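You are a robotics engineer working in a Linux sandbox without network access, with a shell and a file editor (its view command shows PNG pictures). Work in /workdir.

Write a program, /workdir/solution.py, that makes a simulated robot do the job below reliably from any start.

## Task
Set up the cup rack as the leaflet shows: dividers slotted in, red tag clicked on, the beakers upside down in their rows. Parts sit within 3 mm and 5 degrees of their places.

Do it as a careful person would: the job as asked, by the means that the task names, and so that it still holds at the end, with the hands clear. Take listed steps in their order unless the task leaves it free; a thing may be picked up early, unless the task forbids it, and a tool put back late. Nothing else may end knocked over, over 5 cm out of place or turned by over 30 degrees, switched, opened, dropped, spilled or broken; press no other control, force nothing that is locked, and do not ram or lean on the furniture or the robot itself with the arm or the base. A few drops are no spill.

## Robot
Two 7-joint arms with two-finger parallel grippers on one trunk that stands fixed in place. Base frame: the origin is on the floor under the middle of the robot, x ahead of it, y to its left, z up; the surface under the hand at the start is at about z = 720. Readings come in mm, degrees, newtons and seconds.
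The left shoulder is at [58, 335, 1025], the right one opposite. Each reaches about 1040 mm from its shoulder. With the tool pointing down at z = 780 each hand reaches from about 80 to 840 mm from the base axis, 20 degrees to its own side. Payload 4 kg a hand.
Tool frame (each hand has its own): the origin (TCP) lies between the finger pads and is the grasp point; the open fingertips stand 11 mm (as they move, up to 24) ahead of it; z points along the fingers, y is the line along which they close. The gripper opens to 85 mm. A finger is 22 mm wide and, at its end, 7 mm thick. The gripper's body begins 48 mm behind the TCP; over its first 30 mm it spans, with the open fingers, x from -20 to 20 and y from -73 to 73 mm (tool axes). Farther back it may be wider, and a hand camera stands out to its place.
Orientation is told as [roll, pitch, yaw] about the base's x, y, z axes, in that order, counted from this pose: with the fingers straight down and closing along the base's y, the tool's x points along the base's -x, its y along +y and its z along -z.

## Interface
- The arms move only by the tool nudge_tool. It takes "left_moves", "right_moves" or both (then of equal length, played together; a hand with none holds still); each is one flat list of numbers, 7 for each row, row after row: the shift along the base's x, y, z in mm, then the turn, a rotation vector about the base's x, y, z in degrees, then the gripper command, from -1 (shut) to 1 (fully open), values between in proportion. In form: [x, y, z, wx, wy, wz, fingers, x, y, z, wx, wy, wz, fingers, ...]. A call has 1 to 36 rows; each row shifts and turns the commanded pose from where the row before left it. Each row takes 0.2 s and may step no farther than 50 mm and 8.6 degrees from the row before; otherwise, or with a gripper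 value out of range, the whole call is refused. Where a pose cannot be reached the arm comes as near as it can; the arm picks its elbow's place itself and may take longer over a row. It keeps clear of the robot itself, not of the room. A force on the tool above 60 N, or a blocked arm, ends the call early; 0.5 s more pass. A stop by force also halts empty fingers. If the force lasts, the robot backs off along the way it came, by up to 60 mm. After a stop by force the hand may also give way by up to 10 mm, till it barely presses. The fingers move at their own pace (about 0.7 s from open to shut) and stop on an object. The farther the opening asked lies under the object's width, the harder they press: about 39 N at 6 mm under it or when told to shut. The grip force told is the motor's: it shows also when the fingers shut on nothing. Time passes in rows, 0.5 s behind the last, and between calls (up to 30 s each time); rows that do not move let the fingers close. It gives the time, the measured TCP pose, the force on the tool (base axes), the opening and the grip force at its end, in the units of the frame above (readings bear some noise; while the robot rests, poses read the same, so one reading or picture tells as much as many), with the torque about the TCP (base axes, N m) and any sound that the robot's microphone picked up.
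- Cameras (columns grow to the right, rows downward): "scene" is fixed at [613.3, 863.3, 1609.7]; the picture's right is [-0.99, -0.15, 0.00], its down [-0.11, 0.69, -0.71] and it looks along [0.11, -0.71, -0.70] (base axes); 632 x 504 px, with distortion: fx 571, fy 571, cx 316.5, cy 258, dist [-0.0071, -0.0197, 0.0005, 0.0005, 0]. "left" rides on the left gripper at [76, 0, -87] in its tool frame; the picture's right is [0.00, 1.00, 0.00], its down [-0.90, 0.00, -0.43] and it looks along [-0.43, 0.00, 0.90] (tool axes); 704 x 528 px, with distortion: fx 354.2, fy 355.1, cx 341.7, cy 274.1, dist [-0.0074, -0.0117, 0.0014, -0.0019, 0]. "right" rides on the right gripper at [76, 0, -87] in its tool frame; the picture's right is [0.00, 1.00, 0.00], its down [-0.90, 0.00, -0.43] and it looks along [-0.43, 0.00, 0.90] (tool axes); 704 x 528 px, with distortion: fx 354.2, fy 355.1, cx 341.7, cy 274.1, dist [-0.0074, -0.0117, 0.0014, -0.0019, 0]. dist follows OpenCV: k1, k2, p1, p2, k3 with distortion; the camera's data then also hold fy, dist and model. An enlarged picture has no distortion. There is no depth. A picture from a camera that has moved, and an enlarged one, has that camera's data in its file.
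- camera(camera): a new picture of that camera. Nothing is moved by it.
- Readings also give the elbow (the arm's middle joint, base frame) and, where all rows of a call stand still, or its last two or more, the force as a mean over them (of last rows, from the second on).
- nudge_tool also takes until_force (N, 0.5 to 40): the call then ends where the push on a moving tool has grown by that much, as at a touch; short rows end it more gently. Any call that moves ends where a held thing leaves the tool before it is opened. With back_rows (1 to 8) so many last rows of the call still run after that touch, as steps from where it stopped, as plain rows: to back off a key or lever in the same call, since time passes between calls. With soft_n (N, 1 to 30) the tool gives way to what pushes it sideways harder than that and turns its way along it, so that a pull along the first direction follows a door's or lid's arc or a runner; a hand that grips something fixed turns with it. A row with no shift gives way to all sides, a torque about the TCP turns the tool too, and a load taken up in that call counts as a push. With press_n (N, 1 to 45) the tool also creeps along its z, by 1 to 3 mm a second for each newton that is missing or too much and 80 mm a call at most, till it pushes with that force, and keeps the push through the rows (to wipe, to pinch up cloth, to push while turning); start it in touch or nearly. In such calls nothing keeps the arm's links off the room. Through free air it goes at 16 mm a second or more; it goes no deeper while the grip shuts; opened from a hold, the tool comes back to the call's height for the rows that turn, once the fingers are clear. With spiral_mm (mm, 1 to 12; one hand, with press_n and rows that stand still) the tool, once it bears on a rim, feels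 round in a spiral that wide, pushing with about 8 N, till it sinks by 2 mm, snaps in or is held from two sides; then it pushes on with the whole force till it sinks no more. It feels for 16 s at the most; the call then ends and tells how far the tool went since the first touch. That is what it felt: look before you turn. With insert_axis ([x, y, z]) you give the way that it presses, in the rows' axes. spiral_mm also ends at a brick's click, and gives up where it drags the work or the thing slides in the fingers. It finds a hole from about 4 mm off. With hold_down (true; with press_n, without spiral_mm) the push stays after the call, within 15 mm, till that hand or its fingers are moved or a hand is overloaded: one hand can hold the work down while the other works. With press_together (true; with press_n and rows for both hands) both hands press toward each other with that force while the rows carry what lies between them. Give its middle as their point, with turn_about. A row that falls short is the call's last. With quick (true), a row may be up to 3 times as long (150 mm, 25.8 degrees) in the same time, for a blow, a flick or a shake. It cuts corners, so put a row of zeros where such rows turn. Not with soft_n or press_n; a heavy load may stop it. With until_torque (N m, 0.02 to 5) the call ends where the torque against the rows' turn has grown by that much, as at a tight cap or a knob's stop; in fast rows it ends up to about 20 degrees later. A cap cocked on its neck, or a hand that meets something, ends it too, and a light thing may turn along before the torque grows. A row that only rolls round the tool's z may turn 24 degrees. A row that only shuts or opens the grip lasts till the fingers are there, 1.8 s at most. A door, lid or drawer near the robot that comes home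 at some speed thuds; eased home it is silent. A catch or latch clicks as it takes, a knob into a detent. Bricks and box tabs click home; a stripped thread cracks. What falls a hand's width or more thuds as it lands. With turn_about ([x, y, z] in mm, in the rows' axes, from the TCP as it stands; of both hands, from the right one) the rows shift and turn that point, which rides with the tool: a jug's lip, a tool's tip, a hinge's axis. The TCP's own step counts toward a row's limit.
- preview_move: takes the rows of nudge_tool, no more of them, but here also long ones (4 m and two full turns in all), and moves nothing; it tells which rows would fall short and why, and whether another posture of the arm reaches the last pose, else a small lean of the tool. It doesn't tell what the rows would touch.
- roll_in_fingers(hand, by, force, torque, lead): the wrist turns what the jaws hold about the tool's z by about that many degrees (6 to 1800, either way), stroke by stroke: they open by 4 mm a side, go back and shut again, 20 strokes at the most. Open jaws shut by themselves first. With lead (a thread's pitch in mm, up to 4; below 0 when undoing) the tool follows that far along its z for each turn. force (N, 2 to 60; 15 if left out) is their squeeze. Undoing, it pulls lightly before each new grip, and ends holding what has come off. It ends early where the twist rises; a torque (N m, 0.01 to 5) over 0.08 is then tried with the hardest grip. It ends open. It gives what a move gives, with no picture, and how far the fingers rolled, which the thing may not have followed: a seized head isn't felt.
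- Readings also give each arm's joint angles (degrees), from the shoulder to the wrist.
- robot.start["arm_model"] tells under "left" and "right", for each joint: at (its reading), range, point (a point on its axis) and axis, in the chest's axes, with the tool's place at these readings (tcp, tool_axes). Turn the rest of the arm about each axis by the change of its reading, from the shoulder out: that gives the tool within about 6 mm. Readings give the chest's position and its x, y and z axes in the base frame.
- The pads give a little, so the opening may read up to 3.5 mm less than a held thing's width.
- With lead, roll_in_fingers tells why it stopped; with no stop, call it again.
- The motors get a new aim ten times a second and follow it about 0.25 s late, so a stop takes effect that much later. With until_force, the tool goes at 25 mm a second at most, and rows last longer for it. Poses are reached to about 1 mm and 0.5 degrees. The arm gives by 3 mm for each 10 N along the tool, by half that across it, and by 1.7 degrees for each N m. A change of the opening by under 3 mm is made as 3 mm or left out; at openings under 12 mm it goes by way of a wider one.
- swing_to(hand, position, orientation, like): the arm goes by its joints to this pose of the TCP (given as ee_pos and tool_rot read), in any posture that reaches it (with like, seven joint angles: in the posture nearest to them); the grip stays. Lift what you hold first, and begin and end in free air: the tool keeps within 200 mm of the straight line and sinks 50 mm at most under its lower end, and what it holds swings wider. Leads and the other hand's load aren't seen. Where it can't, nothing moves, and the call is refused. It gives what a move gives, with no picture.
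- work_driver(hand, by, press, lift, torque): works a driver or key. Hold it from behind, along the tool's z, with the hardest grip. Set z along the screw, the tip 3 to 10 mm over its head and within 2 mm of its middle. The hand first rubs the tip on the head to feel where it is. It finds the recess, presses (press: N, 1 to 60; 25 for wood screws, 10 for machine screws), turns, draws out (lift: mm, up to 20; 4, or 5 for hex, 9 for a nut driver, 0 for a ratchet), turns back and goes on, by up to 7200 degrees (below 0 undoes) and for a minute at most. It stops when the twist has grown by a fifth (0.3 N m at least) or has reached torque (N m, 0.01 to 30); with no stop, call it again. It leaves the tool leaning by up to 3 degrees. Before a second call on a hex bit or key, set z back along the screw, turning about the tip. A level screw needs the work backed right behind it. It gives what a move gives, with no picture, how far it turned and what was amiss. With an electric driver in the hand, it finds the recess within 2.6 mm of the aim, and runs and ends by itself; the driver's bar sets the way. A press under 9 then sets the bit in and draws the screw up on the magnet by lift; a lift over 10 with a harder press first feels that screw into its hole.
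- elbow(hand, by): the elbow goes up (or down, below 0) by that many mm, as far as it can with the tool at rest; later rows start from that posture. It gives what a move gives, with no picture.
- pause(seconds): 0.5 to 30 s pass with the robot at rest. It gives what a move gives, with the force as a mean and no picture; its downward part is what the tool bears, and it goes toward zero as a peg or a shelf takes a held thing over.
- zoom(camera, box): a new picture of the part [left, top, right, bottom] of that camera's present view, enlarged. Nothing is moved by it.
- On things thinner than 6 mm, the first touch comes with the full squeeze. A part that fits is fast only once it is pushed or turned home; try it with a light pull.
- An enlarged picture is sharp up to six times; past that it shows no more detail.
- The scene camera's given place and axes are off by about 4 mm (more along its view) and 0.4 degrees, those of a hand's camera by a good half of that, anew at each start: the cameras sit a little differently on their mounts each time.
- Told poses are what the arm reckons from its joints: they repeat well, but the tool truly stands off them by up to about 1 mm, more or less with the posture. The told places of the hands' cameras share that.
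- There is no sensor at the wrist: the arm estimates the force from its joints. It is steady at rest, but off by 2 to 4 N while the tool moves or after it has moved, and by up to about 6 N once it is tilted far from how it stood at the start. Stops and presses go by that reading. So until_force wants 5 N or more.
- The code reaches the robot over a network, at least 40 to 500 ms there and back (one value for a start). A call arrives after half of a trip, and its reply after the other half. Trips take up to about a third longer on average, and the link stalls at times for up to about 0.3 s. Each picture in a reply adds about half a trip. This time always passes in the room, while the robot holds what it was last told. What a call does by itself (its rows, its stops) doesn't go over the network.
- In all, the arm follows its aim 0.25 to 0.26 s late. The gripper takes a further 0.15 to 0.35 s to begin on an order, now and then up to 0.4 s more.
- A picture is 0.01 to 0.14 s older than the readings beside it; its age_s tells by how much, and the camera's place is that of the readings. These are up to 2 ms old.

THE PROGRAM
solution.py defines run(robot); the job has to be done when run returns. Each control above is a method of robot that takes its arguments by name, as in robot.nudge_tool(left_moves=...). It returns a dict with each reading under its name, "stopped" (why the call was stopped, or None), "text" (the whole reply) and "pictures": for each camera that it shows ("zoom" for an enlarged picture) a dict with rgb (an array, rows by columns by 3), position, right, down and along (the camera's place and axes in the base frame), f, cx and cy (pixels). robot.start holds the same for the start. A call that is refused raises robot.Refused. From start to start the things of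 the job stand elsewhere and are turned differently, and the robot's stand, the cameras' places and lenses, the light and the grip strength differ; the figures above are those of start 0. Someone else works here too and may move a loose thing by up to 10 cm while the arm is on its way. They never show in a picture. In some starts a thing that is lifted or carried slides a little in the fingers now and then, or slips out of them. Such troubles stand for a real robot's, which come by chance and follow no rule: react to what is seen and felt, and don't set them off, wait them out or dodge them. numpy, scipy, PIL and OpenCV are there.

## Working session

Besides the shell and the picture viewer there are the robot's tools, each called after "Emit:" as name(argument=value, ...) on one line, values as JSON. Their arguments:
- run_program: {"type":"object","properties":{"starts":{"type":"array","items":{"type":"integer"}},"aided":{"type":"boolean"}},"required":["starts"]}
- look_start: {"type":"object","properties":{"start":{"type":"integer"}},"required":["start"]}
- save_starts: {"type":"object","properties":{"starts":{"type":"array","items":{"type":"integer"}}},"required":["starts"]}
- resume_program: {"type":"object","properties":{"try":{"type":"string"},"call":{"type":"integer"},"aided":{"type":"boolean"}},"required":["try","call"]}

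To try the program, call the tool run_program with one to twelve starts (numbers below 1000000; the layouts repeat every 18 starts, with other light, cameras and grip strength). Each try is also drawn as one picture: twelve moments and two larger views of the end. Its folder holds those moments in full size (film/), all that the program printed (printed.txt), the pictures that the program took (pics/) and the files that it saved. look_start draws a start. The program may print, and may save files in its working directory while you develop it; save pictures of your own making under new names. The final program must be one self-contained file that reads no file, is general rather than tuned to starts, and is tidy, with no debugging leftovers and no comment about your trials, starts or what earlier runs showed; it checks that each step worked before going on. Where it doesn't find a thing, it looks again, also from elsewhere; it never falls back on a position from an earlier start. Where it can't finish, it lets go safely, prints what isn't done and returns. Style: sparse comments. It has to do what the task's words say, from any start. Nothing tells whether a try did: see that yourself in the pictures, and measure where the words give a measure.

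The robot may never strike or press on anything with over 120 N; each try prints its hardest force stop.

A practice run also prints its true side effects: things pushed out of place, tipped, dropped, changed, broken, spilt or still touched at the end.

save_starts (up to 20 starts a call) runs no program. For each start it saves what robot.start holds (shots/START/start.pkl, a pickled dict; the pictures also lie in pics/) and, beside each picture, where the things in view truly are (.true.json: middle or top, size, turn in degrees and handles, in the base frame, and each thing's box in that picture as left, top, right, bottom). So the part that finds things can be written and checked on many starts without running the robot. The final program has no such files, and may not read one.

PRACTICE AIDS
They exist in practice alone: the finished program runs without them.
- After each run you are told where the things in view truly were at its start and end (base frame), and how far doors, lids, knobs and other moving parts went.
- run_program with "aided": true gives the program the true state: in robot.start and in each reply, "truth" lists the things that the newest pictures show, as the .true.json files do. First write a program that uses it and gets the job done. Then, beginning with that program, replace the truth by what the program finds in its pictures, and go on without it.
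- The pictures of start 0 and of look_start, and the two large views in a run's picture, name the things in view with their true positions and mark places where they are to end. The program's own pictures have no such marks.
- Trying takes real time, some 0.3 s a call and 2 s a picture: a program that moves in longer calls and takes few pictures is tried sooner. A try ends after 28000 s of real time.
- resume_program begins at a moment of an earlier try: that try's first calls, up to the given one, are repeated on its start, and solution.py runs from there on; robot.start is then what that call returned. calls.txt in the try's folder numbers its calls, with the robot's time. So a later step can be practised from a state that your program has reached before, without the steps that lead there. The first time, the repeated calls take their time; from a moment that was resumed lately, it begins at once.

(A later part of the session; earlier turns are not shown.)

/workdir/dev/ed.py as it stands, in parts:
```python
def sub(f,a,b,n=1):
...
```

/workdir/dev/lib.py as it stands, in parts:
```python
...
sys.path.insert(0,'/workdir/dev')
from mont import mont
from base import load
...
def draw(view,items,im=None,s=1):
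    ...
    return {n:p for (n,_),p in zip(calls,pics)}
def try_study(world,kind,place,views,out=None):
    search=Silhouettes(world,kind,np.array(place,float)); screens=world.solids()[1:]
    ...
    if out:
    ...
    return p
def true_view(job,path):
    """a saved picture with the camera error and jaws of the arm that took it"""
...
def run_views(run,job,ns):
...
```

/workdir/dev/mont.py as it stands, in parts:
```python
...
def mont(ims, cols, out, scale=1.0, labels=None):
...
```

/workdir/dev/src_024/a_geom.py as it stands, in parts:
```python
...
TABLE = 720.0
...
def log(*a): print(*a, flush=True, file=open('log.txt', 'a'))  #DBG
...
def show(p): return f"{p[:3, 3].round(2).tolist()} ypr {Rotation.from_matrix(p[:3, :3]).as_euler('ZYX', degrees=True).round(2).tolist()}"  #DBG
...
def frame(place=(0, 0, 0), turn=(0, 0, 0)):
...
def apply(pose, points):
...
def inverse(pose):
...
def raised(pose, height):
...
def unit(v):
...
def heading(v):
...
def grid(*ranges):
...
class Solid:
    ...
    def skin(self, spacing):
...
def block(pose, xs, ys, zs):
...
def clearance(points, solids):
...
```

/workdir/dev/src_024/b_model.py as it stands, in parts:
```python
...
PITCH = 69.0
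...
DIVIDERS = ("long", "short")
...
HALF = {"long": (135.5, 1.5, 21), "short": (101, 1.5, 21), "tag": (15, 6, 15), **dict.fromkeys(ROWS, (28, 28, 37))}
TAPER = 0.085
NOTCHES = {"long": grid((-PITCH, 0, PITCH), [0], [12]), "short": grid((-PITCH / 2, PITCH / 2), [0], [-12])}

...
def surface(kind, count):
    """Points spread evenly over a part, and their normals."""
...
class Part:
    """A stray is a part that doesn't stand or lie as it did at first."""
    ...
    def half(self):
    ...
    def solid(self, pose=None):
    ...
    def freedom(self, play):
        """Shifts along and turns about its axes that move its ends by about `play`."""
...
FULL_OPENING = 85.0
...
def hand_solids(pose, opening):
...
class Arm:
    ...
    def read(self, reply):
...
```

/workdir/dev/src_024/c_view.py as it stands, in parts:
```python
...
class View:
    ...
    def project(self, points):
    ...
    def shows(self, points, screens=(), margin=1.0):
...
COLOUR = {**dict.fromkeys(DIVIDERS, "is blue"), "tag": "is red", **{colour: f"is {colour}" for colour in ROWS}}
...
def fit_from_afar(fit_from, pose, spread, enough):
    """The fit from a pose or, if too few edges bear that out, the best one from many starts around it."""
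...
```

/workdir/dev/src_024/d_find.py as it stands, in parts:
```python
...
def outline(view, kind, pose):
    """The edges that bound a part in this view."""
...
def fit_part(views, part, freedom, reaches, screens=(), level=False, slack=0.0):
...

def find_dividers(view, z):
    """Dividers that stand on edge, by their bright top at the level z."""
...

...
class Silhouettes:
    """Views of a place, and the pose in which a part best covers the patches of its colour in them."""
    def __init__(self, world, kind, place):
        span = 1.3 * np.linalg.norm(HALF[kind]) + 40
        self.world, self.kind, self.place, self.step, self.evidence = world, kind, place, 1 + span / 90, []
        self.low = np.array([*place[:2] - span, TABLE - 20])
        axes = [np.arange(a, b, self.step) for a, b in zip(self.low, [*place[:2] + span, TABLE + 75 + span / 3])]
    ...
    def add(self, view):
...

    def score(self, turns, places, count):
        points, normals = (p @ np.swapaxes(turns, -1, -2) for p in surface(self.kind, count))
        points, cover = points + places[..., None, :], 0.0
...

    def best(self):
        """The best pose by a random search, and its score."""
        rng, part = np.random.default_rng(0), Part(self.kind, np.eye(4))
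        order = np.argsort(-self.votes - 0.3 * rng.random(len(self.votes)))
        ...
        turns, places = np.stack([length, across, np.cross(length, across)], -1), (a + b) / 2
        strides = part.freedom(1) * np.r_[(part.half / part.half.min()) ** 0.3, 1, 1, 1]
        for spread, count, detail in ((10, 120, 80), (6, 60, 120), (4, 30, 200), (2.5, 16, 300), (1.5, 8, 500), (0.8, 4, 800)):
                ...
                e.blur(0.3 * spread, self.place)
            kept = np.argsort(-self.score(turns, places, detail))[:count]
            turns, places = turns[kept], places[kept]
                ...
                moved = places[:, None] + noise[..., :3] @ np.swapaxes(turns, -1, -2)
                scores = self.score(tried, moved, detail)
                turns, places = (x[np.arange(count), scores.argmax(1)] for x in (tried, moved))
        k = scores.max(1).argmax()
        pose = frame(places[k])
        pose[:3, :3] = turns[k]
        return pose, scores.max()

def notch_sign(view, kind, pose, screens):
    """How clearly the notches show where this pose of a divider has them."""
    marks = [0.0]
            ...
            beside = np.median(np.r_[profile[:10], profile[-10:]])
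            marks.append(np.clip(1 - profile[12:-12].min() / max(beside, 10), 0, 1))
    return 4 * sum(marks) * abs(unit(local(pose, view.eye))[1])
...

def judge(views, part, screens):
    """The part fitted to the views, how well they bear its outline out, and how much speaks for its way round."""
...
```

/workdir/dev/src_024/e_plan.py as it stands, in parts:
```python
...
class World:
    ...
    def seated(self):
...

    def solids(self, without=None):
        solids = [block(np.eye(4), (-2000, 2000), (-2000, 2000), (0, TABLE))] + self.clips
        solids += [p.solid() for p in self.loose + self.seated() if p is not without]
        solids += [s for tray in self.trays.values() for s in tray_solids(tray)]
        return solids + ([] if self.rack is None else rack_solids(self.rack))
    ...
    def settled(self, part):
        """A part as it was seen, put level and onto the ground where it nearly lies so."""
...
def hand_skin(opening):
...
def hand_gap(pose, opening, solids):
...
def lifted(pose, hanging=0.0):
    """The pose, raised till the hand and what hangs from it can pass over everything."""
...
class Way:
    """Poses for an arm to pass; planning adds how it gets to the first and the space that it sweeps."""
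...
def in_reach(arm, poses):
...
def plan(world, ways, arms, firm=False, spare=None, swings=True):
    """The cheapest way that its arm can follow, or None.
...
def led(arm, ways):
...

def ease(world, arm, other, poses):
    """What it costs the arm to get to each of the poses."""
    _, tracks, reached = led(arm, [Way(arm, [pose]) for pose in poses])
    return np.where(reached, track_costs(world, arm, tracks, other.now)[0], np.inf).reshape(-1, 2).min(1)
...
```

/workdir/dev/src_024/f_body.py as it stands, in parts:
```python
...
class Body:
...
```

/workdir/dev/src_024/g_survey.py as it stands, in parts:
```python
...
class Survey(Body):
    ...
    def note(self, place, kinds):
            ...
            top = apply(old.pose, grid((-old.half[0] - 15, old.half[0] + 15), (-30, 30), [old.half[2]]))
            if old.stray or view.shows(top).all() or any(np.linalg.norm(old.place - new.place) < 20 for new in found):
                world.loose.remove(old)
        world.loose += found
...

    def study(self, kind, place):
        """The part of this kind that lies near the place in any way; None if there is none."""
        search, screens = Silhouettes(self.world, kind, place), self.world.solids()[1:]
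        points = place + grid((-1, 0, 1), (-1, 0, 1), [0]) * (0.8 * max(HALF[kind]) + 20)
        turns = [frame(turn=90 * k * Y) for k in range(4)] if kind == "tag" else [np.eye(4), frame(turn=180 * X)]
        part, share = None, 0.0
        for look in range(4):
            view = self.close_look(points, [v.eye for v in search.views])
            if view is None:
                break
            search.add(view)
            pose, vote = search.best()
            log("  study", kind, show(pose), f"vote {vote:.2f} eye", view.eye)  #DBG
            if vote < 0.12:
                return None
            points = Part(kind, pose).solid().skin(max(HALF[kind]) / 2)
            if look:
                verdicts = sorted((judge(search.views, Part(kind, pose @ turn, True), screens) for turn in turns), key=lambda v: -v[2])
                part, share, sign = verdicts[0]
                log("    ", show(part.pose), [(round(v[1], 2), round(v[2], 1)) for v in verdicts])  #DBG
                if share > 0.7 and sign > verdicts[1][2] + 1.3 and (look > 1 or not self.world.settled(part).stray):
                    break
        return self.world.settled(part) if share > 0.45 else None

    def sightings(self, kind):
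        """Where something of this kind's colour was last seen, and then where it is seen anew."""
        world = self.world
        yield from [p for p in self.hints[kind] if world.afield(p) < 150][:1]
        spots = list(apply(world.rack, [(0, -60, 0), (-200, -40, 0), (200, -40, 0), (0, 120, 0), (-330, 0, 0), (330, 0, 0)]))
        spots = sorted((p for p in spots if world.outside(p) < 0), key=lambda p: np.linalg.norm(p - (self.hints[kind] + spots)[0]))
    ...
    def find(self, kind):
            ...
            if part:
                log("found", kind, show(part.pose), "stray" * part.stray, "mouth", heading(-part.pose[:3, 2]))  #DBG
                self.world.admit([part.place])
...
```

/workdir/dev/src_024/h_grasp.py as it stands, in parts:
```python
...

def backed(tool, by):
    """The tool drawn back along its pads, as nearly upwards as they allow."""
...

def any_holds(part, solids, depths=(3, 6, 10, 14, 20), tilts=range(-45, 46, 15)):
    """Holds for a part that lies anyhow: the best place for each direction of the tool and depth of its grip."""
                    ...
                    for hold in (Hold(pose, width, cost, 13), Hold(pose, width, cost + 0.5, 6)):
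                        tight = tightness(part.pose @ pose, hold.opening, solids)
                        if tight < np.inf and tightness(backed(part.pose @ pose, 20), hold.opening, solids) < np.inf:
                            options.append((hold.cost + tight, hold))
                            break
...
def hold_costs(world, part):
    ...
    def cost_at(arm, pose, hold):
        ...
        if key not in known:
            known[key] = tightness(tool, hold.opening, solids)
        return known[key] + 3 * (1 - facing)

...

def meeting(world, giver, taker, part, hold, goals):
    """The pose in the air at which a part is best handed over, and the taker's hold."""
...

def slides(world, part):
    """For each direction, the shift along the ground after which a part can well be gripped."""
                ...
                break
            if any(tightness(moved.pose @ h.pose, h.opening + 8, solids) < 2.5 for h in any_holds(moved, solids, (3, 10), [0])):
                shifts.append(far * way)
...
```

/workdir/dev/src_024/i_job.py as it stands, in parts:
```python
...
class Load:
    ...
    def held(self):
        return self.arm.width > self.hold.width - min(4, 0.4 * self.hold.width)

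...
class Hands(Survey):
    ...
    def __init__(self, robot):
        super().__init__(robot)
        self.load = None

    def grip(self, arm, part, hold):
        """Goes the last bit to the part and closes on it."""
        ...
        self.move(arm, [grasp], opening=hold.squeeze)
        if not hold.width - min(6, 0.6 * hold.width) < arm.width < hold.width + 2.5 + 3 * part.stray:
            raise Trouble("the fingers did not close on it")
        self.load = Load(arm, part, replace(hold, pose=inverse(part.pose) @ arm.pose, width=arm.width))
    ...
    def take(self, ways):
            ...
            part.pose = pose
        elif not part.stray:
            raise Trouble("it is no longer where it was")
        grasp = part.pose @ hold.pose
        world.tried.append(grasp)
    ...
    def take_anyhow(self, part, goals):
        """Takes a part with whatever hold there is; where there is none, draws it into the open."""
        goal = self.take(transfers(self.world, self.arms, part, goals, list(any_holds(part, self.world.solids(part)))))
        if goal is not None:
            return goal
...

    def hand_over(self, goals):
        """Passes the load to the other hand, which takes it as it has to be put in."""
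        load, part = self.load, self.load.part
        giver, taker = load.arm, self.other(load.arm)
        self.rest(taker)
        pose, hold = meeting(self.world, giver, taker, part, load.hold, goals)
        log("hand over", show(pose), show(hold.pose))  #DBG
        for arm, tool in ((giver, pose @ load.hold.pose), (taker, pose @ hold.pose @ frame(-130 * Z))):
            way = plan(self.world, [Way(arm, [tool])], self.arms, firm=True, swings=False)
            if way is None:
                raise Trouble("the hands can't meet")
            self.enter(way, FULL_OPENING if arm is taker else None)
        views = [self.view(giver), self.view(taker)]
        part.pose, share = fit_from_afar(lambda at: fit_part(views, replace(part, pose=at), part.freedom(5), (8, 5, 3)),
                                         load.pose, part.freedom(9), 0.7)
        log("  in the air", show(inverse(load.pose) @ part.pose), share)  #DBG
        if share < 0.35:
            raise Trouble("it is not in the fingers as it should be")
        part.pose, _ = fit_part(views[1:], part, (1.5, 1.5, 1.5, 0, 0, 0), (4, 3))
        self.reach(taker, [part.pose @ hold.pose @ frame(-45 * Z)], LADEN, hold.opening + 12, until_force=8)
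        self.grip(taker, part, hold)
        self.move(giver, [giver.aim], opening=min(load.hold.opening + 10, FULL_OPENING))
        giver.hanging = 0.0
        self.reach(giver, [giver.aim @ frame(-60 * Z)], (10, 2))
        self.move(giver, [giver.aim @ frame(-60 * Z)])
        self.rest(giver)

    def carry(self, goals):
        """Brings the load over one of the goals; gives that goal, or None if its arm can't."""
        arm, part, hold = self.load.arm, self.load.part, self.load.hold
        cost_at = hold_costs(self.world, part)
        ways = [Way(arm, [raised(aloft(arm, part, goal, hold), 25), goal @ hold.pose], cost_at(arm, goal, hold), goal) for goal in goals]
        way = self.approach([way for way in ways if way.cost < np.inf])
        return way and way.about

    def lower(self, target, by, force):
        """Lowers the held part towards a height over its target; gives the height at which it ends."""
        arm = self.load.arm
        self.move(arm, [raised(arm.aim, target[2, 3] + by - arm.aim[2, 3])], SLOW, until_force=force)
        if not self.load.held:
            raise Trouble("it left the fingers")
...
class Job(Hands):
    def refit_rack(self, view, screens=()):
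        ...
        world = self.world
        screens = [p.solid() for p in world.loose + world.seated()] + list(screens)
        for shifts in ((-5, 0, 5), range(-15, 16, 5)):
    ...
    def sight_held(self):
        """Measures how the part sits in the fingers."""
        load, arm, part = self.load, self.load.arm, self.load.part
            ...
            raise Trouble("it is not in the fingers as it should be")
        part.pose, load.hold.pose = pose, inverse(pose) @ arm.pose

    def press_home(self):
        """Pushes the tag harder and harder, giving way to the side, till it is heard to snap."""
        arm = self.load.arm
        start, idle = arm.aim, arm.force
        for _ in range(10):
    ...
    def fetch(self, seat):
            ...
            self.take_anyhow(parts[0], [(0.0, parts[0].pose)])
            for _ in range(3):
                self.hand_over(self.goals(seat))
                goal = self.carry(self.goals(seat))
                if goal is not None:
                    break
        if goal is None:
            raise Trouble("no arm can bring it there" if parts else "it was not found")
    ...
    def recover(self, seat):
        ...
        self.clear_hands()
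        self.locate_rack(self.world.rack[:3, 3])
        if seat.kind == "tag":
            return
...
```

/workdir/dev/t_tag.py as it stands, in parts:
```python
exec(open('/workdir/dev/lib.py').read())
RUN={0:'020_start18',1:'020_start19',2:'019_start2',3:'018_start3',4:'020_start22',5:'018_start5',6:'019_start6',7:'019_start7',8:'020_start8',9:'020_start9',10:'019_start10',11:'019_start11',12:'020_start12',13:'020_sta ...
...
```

```bash
cd /workdir; cat > /tmp/e.py <<'EOF'
exec(open('dev/ed.py').read())
# --- model
sub('b_model.py','NOTCHES = {','FLIP = np.diag([1.0, -1.0, -1.0, 1.0])\nNOTCHES = {')
# --- silhouettes for both kinds
sub('d_find.py','''        self.world, self.kind, self.place, self.step, self.evidence = world, kind, place, 1 + span / 90, []
''','''        self.world, self.kind, self.place, self.step = world, kind, place, 1 + span / 90
        self.evidence, self.leads = [], []
''')
sub('d_find.py','''    def score(self, turns, places, count):
        points, normals = (p @ np.swapaxes(turns, -1, -2) for p in surface(self.kind, count))''','''    def score(self, kind, turns, places, count):
        points, normals = (p @ np.swapaxes(turns, -1, -2) for p in surface(kind, count))''')
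sub('d_find.py','''    def best(self):
        """The best pose by a random search, and its score."""
        rng, part = np.random.default_rng(0), Part(self.kind, np.eye(4))''','''    def best(self, kind):
        """A part of this kind at the best pose that a random search finds, and its score."""
        rng, part = np.random.default_rng(0), Part(kind, np.eye(4), True)''')
sub('d_find.py','''        strides = part.freedom(1)''','''        for k, lead in enumerate(self.leads):
            turns[k], places[k] = lead[:3, :3], lead[:3, 3]
        strides = part.freedom(1)''')
sub('d_find.py','self.score(turns, places, detail)','self.score(kind, turns, places, detail)')
sub('d_find.py','self.score(tried, moved, detail)','self.score(kind, tried, moved, detail)')
sub('d_find.py','''        pose = frame(places[k])
        pose[:3, :3] = turns[k]
        return pose, scores.max()''','''        part.pose[:3, :3], part.pose[:3, 3] = turns[k], places[k]
        self.leads += [part.pose @ frame(shift * PITCH / 2 * X) for shift in (-1, 0, 1)]
        return part, scores.max()''')
sub('d_find.py','''def judge(views, part, screens):''','''def upside_down(views, part, screens):
    """Whether the views clearly show a divider's notches at its other edge."""
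    as_is, flipped = (sum(notch_sign(view, part.kind, pose, screens) for view in views) for pose in (part.pose, part.pose @ FLIP))
    log(f"  notches {as_is:.1f} {flipped:.1f}")  #DBG
    return flipped > 1.5 * as_is + 1


def judge(views, part, screens):''')
s=open('dev/src/g_survey.py').read()
a=s.index('    def study(self'); b=s.index('    def sightings')
s=s[:a]+'''    def study(self, kind, place):
        """The part of this kind's colour that lies near the place in any way; None if there is none."""
        kinds = DIVIDERS if kind in DIVIDERS else (kind,)
        search, screens = Silhouettes(self.world, kinds[0], place), self.world.solids()[1:]
        points = place + grid((-1, 0, 1), (-1, 0, 1), [0]) * (0.8 * max(HALF[kind]) + 20)
        turns = [frame(turn=90 * k * Y) for k in range(4)] if kind == "tag" else [np.eye(4), FLIP]
        share = 0.0
        for look in range(4):
            view = self.close_look(points, [v.eye for v in search.views])
            if view is None:
                break
            search.add(view)
            guesses, votes = zip(*map(search.best, kinds))
            covers = [vote * HALF[k][0] * (1 if self.missing([k]) > 0 else 0.9) for k, vote in zip(kinds, votes)]
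            part = guesses[np.argmax(covers)]
            log("  study", part.kind, show(part.pose), "votes", np.round(votes, 2).tolist(), np.array(covers), "eye", view.eye)  #DBG
            if max(votes) < 0.12:
                return None
            points = part.solid().skin(part.half.max() / 2)
            if look:
                verdicts = sorted((judge(search.views, replace(part, pose=part.pose @ turn), screens) for turn in turns), key=lambda v: -v[2])
                part, share, sign = verdicts[0]
                log("    ", show(part.pose), [f"{v[1]:.2f} {v[2]:.1f}" for v in verdicts])  #DBG
                clear = share > 0.7 and sign > verdicts[1][2] + 1.3 and sum(cover > 0.9 * max(covers) for cover in covers) == 1
                if clear and (look > 1 or not self.world.settled(part).stray):
                    break
        return self.world.settled(part) if share > 0.45 else None

'''+s[b:]
open('dev/src/g_survey.py','w').write(s)
sub('g_survey.py','''                log("found", kind, show''','''                log("found", part.kind, show''')
sub('g_survey.py','''            if old.stray or view.shows(top).all() or any(np.linalg.norm(old.place - new.place) < 20 for new in found):
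''','''            gone = view.shows(top).all() and not coloured(view, old)
            if old.stray or gone or any(np.linalg.norm(old.place - new.place) < old.half[1] + 15 for new in found):
''')
sub('d_find.py','''def find_dividers(view, z):''','''def coloured(view, part):
    """Whether the view has the part's colour wherever the part would be."""
    points = apply(part.pose, 0.8 * surface(part.kind, 200)[0])
    return view.read(COLOUR[part.kind], view.project(points[points[:, 2] > part.place[2]])).mean() > 0.8


def find_dividers(view, z):''')
# --- world
sub('e_plan.py','''    def solids(self, without=None):
        solids = [block(np.eye(4), (-2000, 2000), (-2000, 2000), (0, TABLE))] + self.clips
        solids += [p.solid() for p in self.loose + self.seated() if p is not without]
''','''    def parts(self, without=None):
        return [p.solid() for p in self.loose + self.seated() if p is not without]

    def solids(self, without=None):
        solids = [block(np.eye(4), (-2000, 2000), (-2000, 2000), (0, TABLE))] + self.clips + self.parts(without)
''')
sub('i_job.py','screens = [p.solid() for p in world.loose + world.seated()] + list(screens)','screens = world.parts() + list(screens)')
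sub('e_plan.py','''def ease(world, arm, other, poses):
    """What it costs the arm to get to each of the poses."""
    _, tracks, reached = led(arm, [Way(arm, [pose]) for pose in poses])''','''def ease(world, arm, other, paths):
    """What it costs the arm to get to each of the paths and along it."""
    _, tracks, reached = led(arm, [Way(arm, path) for path in paths])''')
# --- grips
sub('h_grasp.py','''def backed(tool, by):''','''def alone(pose, hold, neighbours):
    """Whether the fingers shut without catching a neighbour."""
    return all(hand_gap(pose, width, neighbours) > 0.8 for width in (hold.width, (hold.width + hold.opening) / 2))


def backed(tool, by):''')
sub('h_grasp.py','''def any_holds(part, solids, depths''','''def any_holds(part, solids, neighbours, depths''')
sub('h_grasp.py','''                        tight = tightness(part.pose @ pose, hold.opening, solids)
                        if tight < np.inf and tightness(backed(part.pose @ pose, 20), hold.opening, solids) < np.inf:
''','''                        tool = part.pose @ pose
                        tight = tightness(tool, hold.opening, solids)
                        if tight < np.inf and tightness(backed(tool, 20), hold.opening, solids) < np.inf and alone(tool, hold, neighbours):
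''')
sub('h_grasp.py','any_holds(moved, solids, (3, 10), [0])','any_holds(moved, solids, world.parts(part), (3, 10), [0])')
sub('i_job.py','''        goal = self.take(transfers(self.world, self.arms, part, goals, list(any_holds(part, self.world.solids(part)))))
''','''        choices = list(any_holds(part, self.world.solids(part), self.world.parts(part)))
        goal = self.take(transfers(self.world, self.arms, part, goals, choices))
''')
sub('h_grasp.py','''            known[key] = tightness(tool, hold.opening, solids)
''','''            known[key] = tightness(tool, hold.opening, solids) if not part.stray or alone(tool, hold, world.parts(part)) else np.inf
''')
s=open('dev/src/h_grasp.py').read()
a=s.index('def meeting('); b=s.index('def slides(')
s=s[:a]+'''def takings(world, giver, taker, part, goals):
    """Holds with their costs: those with which the taker can put the part in, then those for handing it back."""
    cost_at, choices = hold_costs(world, replace(part, stray=False)), holds(part.kind)
    pairs = sorted(((h.cost + cost_at(taker, goal, h), goal, h) for h in choices for goal in goals), key=lambda pair: pair[0])
    pairs, best = [pair for pair in pairs[:120] if pair[0] < np.inf], {}
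    for (cost, goal, hold), effort in zip(pairs, ease(world, taker, giver, [[g @ h.pose] for _, g, h in pairs]) if pairs else []):
        best[hold] = min(cost + effort, best.get(hold, np.inf))
    yield [(cost, hold) for hold, cost in best.items() if cost < np.inf]
    yield [(h.cost, replace(h, pose=FLIP @ h.pose, width=2 * part.half[1])) for h in choices]


def meeting(world, giver, taker, part, hold, goals, rng):
    """The pose in the air at which a part is best handed over, the taker's hold, and the pose from which it looks."""
    giving = hand_solids(hold.pose, hold.opening)
    places = [between(world.rack, frame((450, 0, TABLE)), share)[:3, 3] for share in (0.25, 0.6, 1.0)]
    # A hand's camera would see a divider edge on if it came straight.
    asides = [frame(turn=angle * X) @ frame(-130 * Z) for angle in ((-30, 30) if part.kind in DIVIDERS else [0])]
    for choices in takings(world, giver, taker, part, goals):
        options = []
        for cost, taking in choices:
            hand = apply(taking.pose, hand_skin(round(taking.opening + 12)))
            if clearance(np.vstack([hand, hand - 30 * taking.pose[:3, 2]])[::3], giving).min() < 9:
                continue
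            across = unit(taking.pose[:3, 2] - hold.pose[:3, 2])
            ahead = unit(taking.pose[:3, 2] + hold.pose[:3, 2] + 0.05 * np.cross(across, hold.pose[:3, 0] + hold.pose[:3, 1]))
            for place, pitch, yaw in itertools.product(places, range(0, 91, 30), (-30, 0, 30)):
                wanted = frame(turn=(yaw + heading(place)) * Z) @ frame(turn=-pitch * Y)
                pose = frame(place)
                pose[:3, :3] = Rotation.align_vectors([wanted[:3, 1] * np.sign(giver.shoulder[1]), -wanted[:3, 2]], [across, ahead])[0].as_matrix()
                pose = lifted(pose @ hold.pose, giver.hanging) @ inverse(hold.pose)
                for aside in asides:
                    path = [pose @ taking.pose @ aside, pose @ taking.pose]
                    if in_reach(giver, [pose @ hold.pose]) and in_reach(taker, path):
                        options.append((cost + abs(pitch - 30) / 60 + abs(yaw) / 60, pose, taking, path))
        options = sorted(options, key=lambda option: option[0] + 2.5 * rng.random())[:250]
        if options:
            costs, poses, _, paths = zip(*options)
            costs = costs + ease(world, giver, taker, [[pose @ hold.pose] for pose in poses]) + ease(world, taker, giver, paths)
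            if costs.min() < np.inf:
                _, pose, taking, path = options[costs.argmin()]
                return pose, taking, path[0]
    raise Trouble("it can't be handed over")


'''+s[b:]
open('dev/src/h_grasp.py','w').write(s)
# --- hands
sub('i_job.py','''        return self.arm.width > self.hold.width - min(4, 0.4 * self.hold.width)''','''        return self.arm.width > self.arm.opening + 1.5''')
sub('i_job.py','''        self.load = None

    def grip''','''        self.load, self.rng = None, np.random.default_rng(0)

    def grip''')
sub('i_job.py','''        if not hold.width - min(6, 0.6 * hold.width) < arm.width < hold.width + 2.5 + 3 * part.stray:
''','''        if not -min(6, 0.6 * hold.width) < arm.width - hold.width < min(2.5 + 3 * part.stray, 0.75 * hold.width):
''')
sub('i_job.py','''        elif not part.stray:
            raise Trouble("it is no longer where it was")''','''        elif not part.stray:
            world.loose.remove(part)
            raise Trouble("it is no longer where it was")''')
s=open('dev/src/i_job.py').read()
a=s.index('    def hand_over('); b=s.index('    def lower(')
s=s[:a]+'''    def hand_over(self, goals):
        """Passes the load to the other hand, unless it turns out to be upside down."""
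        load, part = self.load, self.load.part
        giver, taker = load.arm, self.other(load.arm)
        self.rest(taker)
        pose, hold, lookout = meeting(self.world, giver, taker, part, load.hold, goals, self.rng)
        log("hand over", show(pose), show(hold.pose))  #DBG
        for arm, tool in ((giver, pose @ load.hold.pose), (taker, lookout)):
            way = plan(self.world, [Way(arm, [tool])], self.arms, firm=True, swings=False)
            if way is None:
                raise Trouble("the hands can't meet")
            self.enter(way, FULL_OPENING if arm is taker else None)
        try:
            views = [self.view(giver), self.view(taker)]
            part.pose, share = fit_from_afar(lambda at: fit_part(views, replace(part, pose=at), part.freedom(5), (8, 5, 3), slack=2),
                                             load.pose, part.freedom(12), 0.8)
            log("  in the air", show(inverse(load.pose) @ part.pose), share)  #DBG
            if share < 0.35:
                raise Trouble("it is not in the fingers as it should be")
            load.hold.pose = inverse(part.pose) @ giver.pose
            if part.kind in DIVIDERS and upside_down(views, part, []):
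                load.hold.pose = FLIP @ load.hold.pose
                return
            part.pose, _ = fit_part(views[1:], part, (2, 2, 2, 0, 0, 0), (4, 3))
            self.reach(taker, [part.pose @ hold.pose @ frame(-55 * Z)], LADEN, hold.opening + 12, until_force=8)
            self.grip(taker, part, hold)
        finally:
            idle = self.other(self.load.arm)
            idle.hanging = 0.0
            self.move(idle, [idle.aim], opening=min(max(idle.width + 20, 30), FULL_OPENING))
            self.reach(idle, [idle.aim @ frame(-60 * Z)], (10, 2))
            self.move(idle, [idle.aim @ frame(-60 * Z)])
            self.rest(idle)

    def carry(self, goals):
        """Brings the load over one of the goals, from hand to hand as far as need be; gives that goal."""
        for _ in range(5):
            try:
                self.hand_over(goals)
            except Trouble as trouble:
                log("  hand over failed:", trouble)  #DBG
                if not self.load.held:
                    raise trouble
            arm, part, hold = self.load.arm, self.load.part, self.load.hold
            cost_at = hold_costs(self.world, part)
            ways = [Way(arm, [raised(aloft(arm, part, goal, hold), 25), goal @ hold.pose], cost_at(arm, goal, hold), goal) for goal in goals]
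            way = self.approach([way for way in ways if way.cost < np.inf and hold.width < 2 * part.half[1] + 3])
            if way:
                return way.about
        raise Trouble("no arm can bring it there")

'''+s[b:]
open('dev/src/i_job.py','w').write(s)
sub('i_job.py','''            for _ in range(3):
                self.hand_over(self.goals(seat))
                goal = self.carry(self.goals(seat))
                if goal is not None:
                    break
''','''            goal = self.carry(self.goals(seat))
''')
EOF
python3 /tmp/e.py; grep -n "def fetch" -A 45 dev/src/i_job.py
```

```text
344:    def fetch(self, seat):
345-        """Brings a part over the seat, one that is in the way first; gives the pose that it is to have there."""
346-        if seat.kind == "tag":
347-            self.ready_tag(seat)
348-        parts = self.loose([seat.kind])
349-        parts = [p for p in parts if p.stray or self.in_rack(p.place)][:1] or parts
350-        goal = self.take(self.ways_to(seat, parts))
351-        if goal is None and parts and seat.kind != "tag":
352-            parts[0].stray = True
353-            self.take_anyhow(parts[0], [(0.0, parts[0].pose)])
354-            goal = self.carry(self.goals(seat))
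355-        if goal is None:
356-            raise Trouble("no arm can bring it there" if parts else "it was not found")
357-        self.load.part.stray = False
358-        self.load.arm.hanging = overhang(self.load.part, self.load.hold)
359-        return goal
360-
361-    def fill(self, seat):
362-        world = self.world
363-        inside = inverse(world.rack) @ self.fetch(seat)
364-        arm, part = self.load.arm, self.load.part
365-        for _ in range(3):
366-            over = arm.aim
367-            self.sight_held()
368-            if self.insert(world.rack @ inside):
369-                break
370-            self.reach(arm, [raised(arm.aim, over[2, 3] - arm.aim[2, 3])], (10, 2))
371-        else:
372-            raise Trouble("it does not go in")
373-        self.release()
374-        part.pose = world.rack @ inside
375-        self.hints[seat.kind] = [part.place]
376-        views = self.rack_views(arm, part)
377-        part.pose = world.rack @ inside
378-        pose, share = fit_part(views, part, SEATED[seat.kind], (6, 4, 2), [] if seat.kind in ROWS else world.solids())
379-        shift, turn = apart(part.pose, pose)
380-        log("seated", seat.name, show(inverse(world.rack @ seat.pose) @ pose), f"share {share:.2f}")  #DBG
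381-        if share < 0.5:
382-            raise Trouble("it is not to be seen in its place")
383-        if seat.kind in ROWS and shift > 1.9:
384-            part.pose = pose
385-            world.loose.append(part)
386-            return
387-        seat.filled = True
388-
389-    def recover(self, seat):
```

```bash
cd /workdir; f(){ awk -v a=$2 -v b=$3 '/^  #/{n=substr($1,2)+0} n>=a&&n<=b' runs/$1/log.txt | sed 's/np.float64//g; s/ off \[[^]]*\] [0-9.]*//; s/ F \[[^]]*\]//' | cut -c1-200; }; f 024_start2 118 140 | grep "study\|^     \[\|found\|DROP"; ls runs/024_start2/fit_1[23]*; python3 dev/mont.py /tmp/m.png 3 0.8 $(ls runs/024_start2/fit_1[23]* | tail -5 | head -3)
```

```text
DROP middle short divider 2.7956210289920396 [728.18, 9.81, 806.19] ypr [0.74, 0.1, 0.48]
  study short [722.89, 9.69, 775.38] ypr [-1.36, -3.24, 1.53] vote 0.61 eye [ 691.5  -54.7 1011.4]
  study short [726.56, 11.12, 769.55] ypr [179.83, -0.5, -1.31] vote 0.82 eye [ 841.8  215.8 1008.9]
     [724.94, 9.13, 767.55] ypr [179.7, -0.39, -179.84] [((0.98), (0.0)), ((0.98), (0.0))]
  study short [723.8, 10.47, 769.22] ypr [-0.42, 0.31, 179.59] vote 0.85 eye [ 657.1  133.6 1010.7]
     [724.44, 9.5, 767.77] ypr [-0.24, 0.38, 179.79] [((0.99), (0.1)), ((0.99), (0.0))]
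  study short [724.55, 10.52, 769.31] ypr [179.31, -0.6, 178.64] vote 0.74 eye [ 779.3   44.2 1009.9]
     [724.26, 9.68, 767.52] ypr [179.85, -0.32, -179.88] [((0.99), (0.1)), ((0.99), (0.0))]
found short [724.26, 9.68, 767.52] ypr [179.85, -0.32, -179.88] stray mouth 21.297297727896407
runs/024_start2/fit_125.jpg
runs/024_start2/fit_127.jpg
runs/024_start2/fit_129.jpg
runs/024_start2/fit_131.jpg
runs/024_start2/fit_133.jpg
runs/024_start2/fit_135.jpg
runs/024_start2/fit_138.jpg
```

View /tmp/m.png

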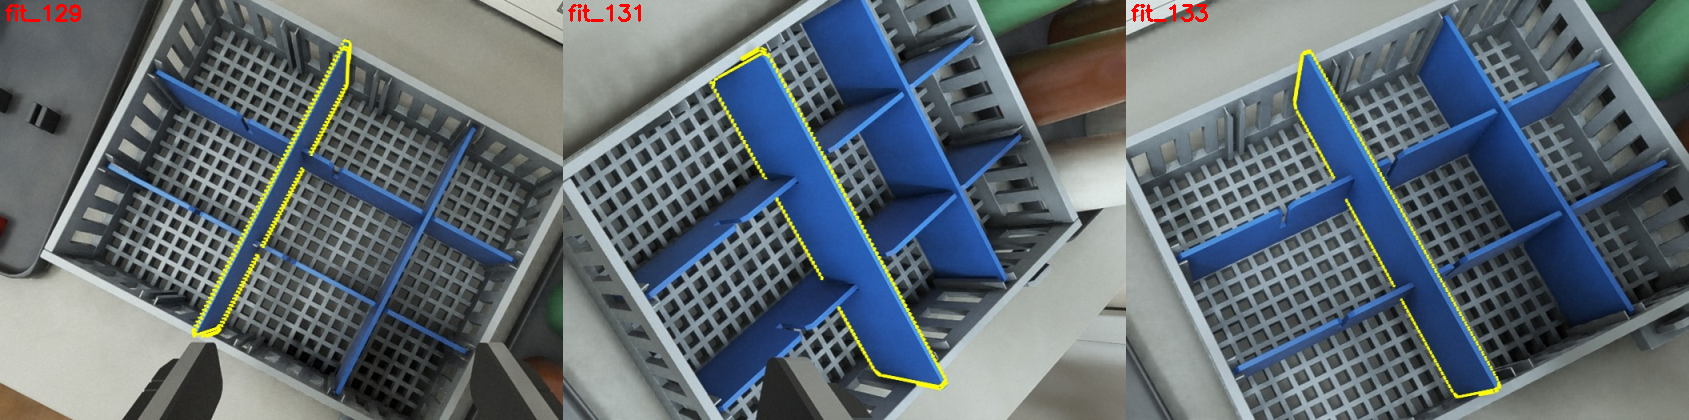

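```bash
cd /workdir; cat > /tmp/e.py <<'EOF'
exec(open('dev/ed.py').read())
sub('d_find.py','''    """How clearly the notches show where this pose of a divider has them."""''','''    """How clearly the notches show where this pose of a divider has them; below 0 where they are lacking."""''')
sub('d_find.py','marks.append(np.clip(1 - profile[12:-12].min() / max(beside, 10), 0, 1))','marks.append(np.clip(1 - profile[12:-12].min() / max(beside, 10), 0, 1) - 0.2)')
sub('d_find.py','return flipped > 1.5 * as_is + 1','return flipped > max(as_is, 0) + 1.5')
sub('i_job.py',' and hold.width < 2 * part.half[1] + 3])','])')
sub('i_job.py','''        for _ in range(5):
            try:
                self.hand_over(goals)''','''        self.load.part.stray = True
        self.load.arm.hanging = overhang(self.load.part, self.load.hold)
        for _ in range(5):
            try:
                self.hand_over(goals)''')
sub('i_job.py','''            goal = self.carry(self.goals(seat))
        if goal is None:
            raise Trouble("no arm can bring it there" if parts else "it was not found")
        self.load.part.stray = False
        self.load.arm.hanging = overhang(self.load.part, self.load.hold)
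        return goal
''','''            goal = self.carry(self.goals(seat))
        if goal is None:
            raise Trouble("no arm can bring it there" if parts else "it was not found")
        return goal
''')
sub('i_job.py','''        inside = inverse(world.rack) @ self.fetch(seat)
        arm, part = self.load.arm, self.load.part
        for _ in range(3):
            over = arm.aim
            self.sight_held()
            if self.insert(world.rack @ inside):
                break
            self.reach(arm, [raised(arm.aim, over[2, 3] - arm.aim[2, 3])], (10, 2))
        else:''','''        inside = inverse(world.rack) @ self.fetch(seat)
        for _ in range(3):
            arm, part, over = self.load.arm, self.load.part, self.load.arm.aim
            part.stray, arm.hanging = False, 2 * part.half[2]
            if not self.sight_held():
                inside = inverse(world.rack) @ self.carry(self.goals(seat))
            elif self.insert(world.rack @ inside):
                break
            else:
                self.reach(arm, [raised(arm.aim, over[2, 3] - arm.aim[2, 3])], (10, 2))
        else:''')
sub('i_job.py','''        """Measures how the part sits in the fingers."""''','''        """Measures how the part sits in the fingers; tells whether it is the right way up."""''')
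sub('i_job.py','''        part.pose, load.hold.pose = pose, inverse(pose) @ arm.pose
''','''        part.pose, load.hold.pose = pose, inverse(pose) @ arm.pose
        if part.kind in DIVIDERS and upside_down(views, part, arm.solids()):
            load.hold.pose, load.path = FLIP @ load.hold.pose, None
            return False
        return True
''')
sub('i_job.py','''        self.locate_rack(self.world.rack[:3, 3])
        if seat''','''        view = self.look_down(self.world.rack[:3, 3])
        rack = view and self.refit_rack(view)
        if rack is None:
            self.locate_rack(self.world.rack[:3, 3])
        else:
            self.world.rack = rack
            self.note_tag(view)
        if seat''')
EOF
python3 /tmp/e.py; sed -i 's/^from mont import mont/from mont import mont/' dev/lib.py; python3 - <<'EOF'
import re
s=open('/workdir/dev/lib.py').read()
a=s.index('def try_study'); b=s.index('def true_view')
s=s[:a]+'''def try_study(job,kind,place,views,out=None):
    it=iter(views); job.close_look=lambda *a: next(it,None)
    p=job.study(kind,np.array(place,float)); print('  =>',p and (p.kind,show(p.pose),p.stray))
    if out and p:
        fs=[]
        for i,v in enumerate(views):
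            cv2.imwrite(f'/tmp/s{i}.png',draw(v,[(apply(p.pose,outline(v,p.kind,p.pose).points),(0,255,255))])); fs.append(f'/tmp/s{i}.png')
        os.system(f'python3 /workdir/dev/mont.py {out} {min(len(fs),3)} 0.8 '+' '.join(fs))
    return p
def ckpt(run,name): return _rich(pickle.load(open(f'/workdir/runs/{run}/{name}.pkl','rb')))
'''+s[b:]
open('/workdir/dev/lib.py','w').write(s)
EOF
cat > /tmp/t.py <<'EOF'
exec(open('/workdir/dev/lib.py').read())
run='024_start0'; job=ckpt(run,'trouble_088')
job.world.loose=[p for p in job.world.loose if p.place[1]<300]
print([(p.kind,p.place) for p in job.world.loose])
t=time.time(); try_study(job,'long',[560,-10,735],run_views(run,job,[98,100,102])); print(time.time()-t)
try_study(job,'short',[700,380,735],run_views(run,job,[106,108,110,112]))
run='024_start2'; job=ckpt(run,'trouble_120')
try_study(job,'short',[724,9,735],run_views(run,job,[127,129,131,133]))
EOF
ls runs/024_start2/*.pkl; python3 /tmp/t.py
```

```text
runs/024_start2/state_008.pkl
runs/024_start2/state_049.pkl
runs/024_start2/state_090.pkl
runs/024_start2/state_111.pkl
runs/024_start2/trouble_017.pkl
runs/024_start2/trouble_059.pkl
runs/024_start2/trouble_120.pkl
runs/024_start2/trouble_183.pkl
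[('brown', array([ 688.5, -185.5,  765.2])), ('brown', array([ 690.5, -333.5,  763.3])), ('brown', array([ 690. , -258.8,  765.8])), ('brown', array([ 836.4, -331. ,  762.7])), ('green', array([ 761. , -184.3,  764.1])), ('green', array([ 762.3, -257.9,  764.7])), ('green', array([ 833.7, -183. ,  764. ])), ('green', array([ 834.9, -256.7,  764.5])), ('white', array([ 613.9, -186.8,  761.2])), ('white', array([ 614.9, -261.4,  760.6])), ('white', array([ 616.4, -335.7,  761.1])), ('white', array([ 763.3, -333.1,  760.9])), ('short', array([744.4, 246.6, 746.9])), ('short', array([746.9, 286.4, 747.1]))]
  study short [565.62, -27.77, 776.58] ypr [112.91, 21.05, -29.88] votes [0.72, 1.02] [ 97.5 103.2] eye [ 643.1 -131.4 1019.6]
  study short [549.21, -9.75, 725.68] ypr [-71.12, -0.26, -77.98] votes [0.57, 1.14] [ 77.5 115.3] eye [ 552.   139.  1022.9]
     [549.1, -9.73, 720.95] ypr [-71.28, -0.21, -89.4] ['0.98 10.6', '0.98 -2.7']
  study short [548.55, -9.76, 722.32] ypr [-71.15, -0.13, -90.33] votes [0.58, 1.13] [ 78.4 113.7] eye [ 301.4 -184.9 1025.5]
     [549.4, -9.58, 720.8] ypr [-71.27, -0.23, -92.08] ['0.98 14.9', '0.98 -3.8']
  => ('short', '[549.4, -9.58, 721.5] ypr [-71.28, -0.0, -90.0]', True)
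15.596590995788574
  study long [687.7, 385.18, 744.74] ypr [178.34, 1.13, 92.59] votes [1.61, 2.11] [217.7 213. ] eye [ 743.9  389.9 1011.3]
  study long [688.79, 384.32, 739.15] ypr [178.19, 0.32, 90.51] votes [1.35, 1.59] [183.2 160.3] eye [ 521.6  275.8 1008.8]
     [691.78, 384.48, 741.79] ypr [178.67, 0.12, 91.86] ['0.97 14.7', '0.97 -3.4']
  study long [691.98, 384.3, 740.62] ypr [178.66, 0.45, -90.97] votes [1.3, 1.51] [176.4 153. ] eye [ 692.1  111.4 1011.6]
     [692.34, 384.41, 741.69] ypr [178.69, 0.09, 90.84] ['0.97 20.5', '0.97 -5.0']
  => ('long', '[692.34, 384.41, 741.69] ypr [178.69, 0.09, 90.84]', True)
  study short [721.98, 11.9, 772.28] ypr [-176.41, 5.09, -1.83] votes [0.88, 1.3] [107.1 131. ] eye [ 740.4  287.1 1127.4]
  study short [726.02, 10.74, 771.13] ypr [-0.17, -0.49, 0.6] votes [0.48, 0.94] [58.3 94.6] eye [ 691.5  -54.7 1011.4]
     [725.35, 10.0, 768.2] ypr [-0.3, 0.45, 0.04] ['0.94 0.0', '0.94 -1.3']
  study short [723.97, 10.75, 770.25] ypr [-0.62, 0.48, -179.13] votes [0.54, 0.97] [65.3 98.2] eye [ 841.8  215.8 1008.9]
     [723.92, 9.17, 767.31] ypr [-0.31, 0.44, -0.05] ['0.99 0.0', '0.99 -2.3']
  => ('short', '[723.92, 9.17, 767.31] ypr [-0.31, 0.44, -0.05]', True)
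```

```bash
cd /workdir; python3 dev/build.py dev/x_all.py dev/x_drop.py 'DROPS={"front long divider":None,"red tag":None,"brown beaker 2":None,"green beaker 3":None,"white beaker 2":None}'
```

```text
2251 lines
```

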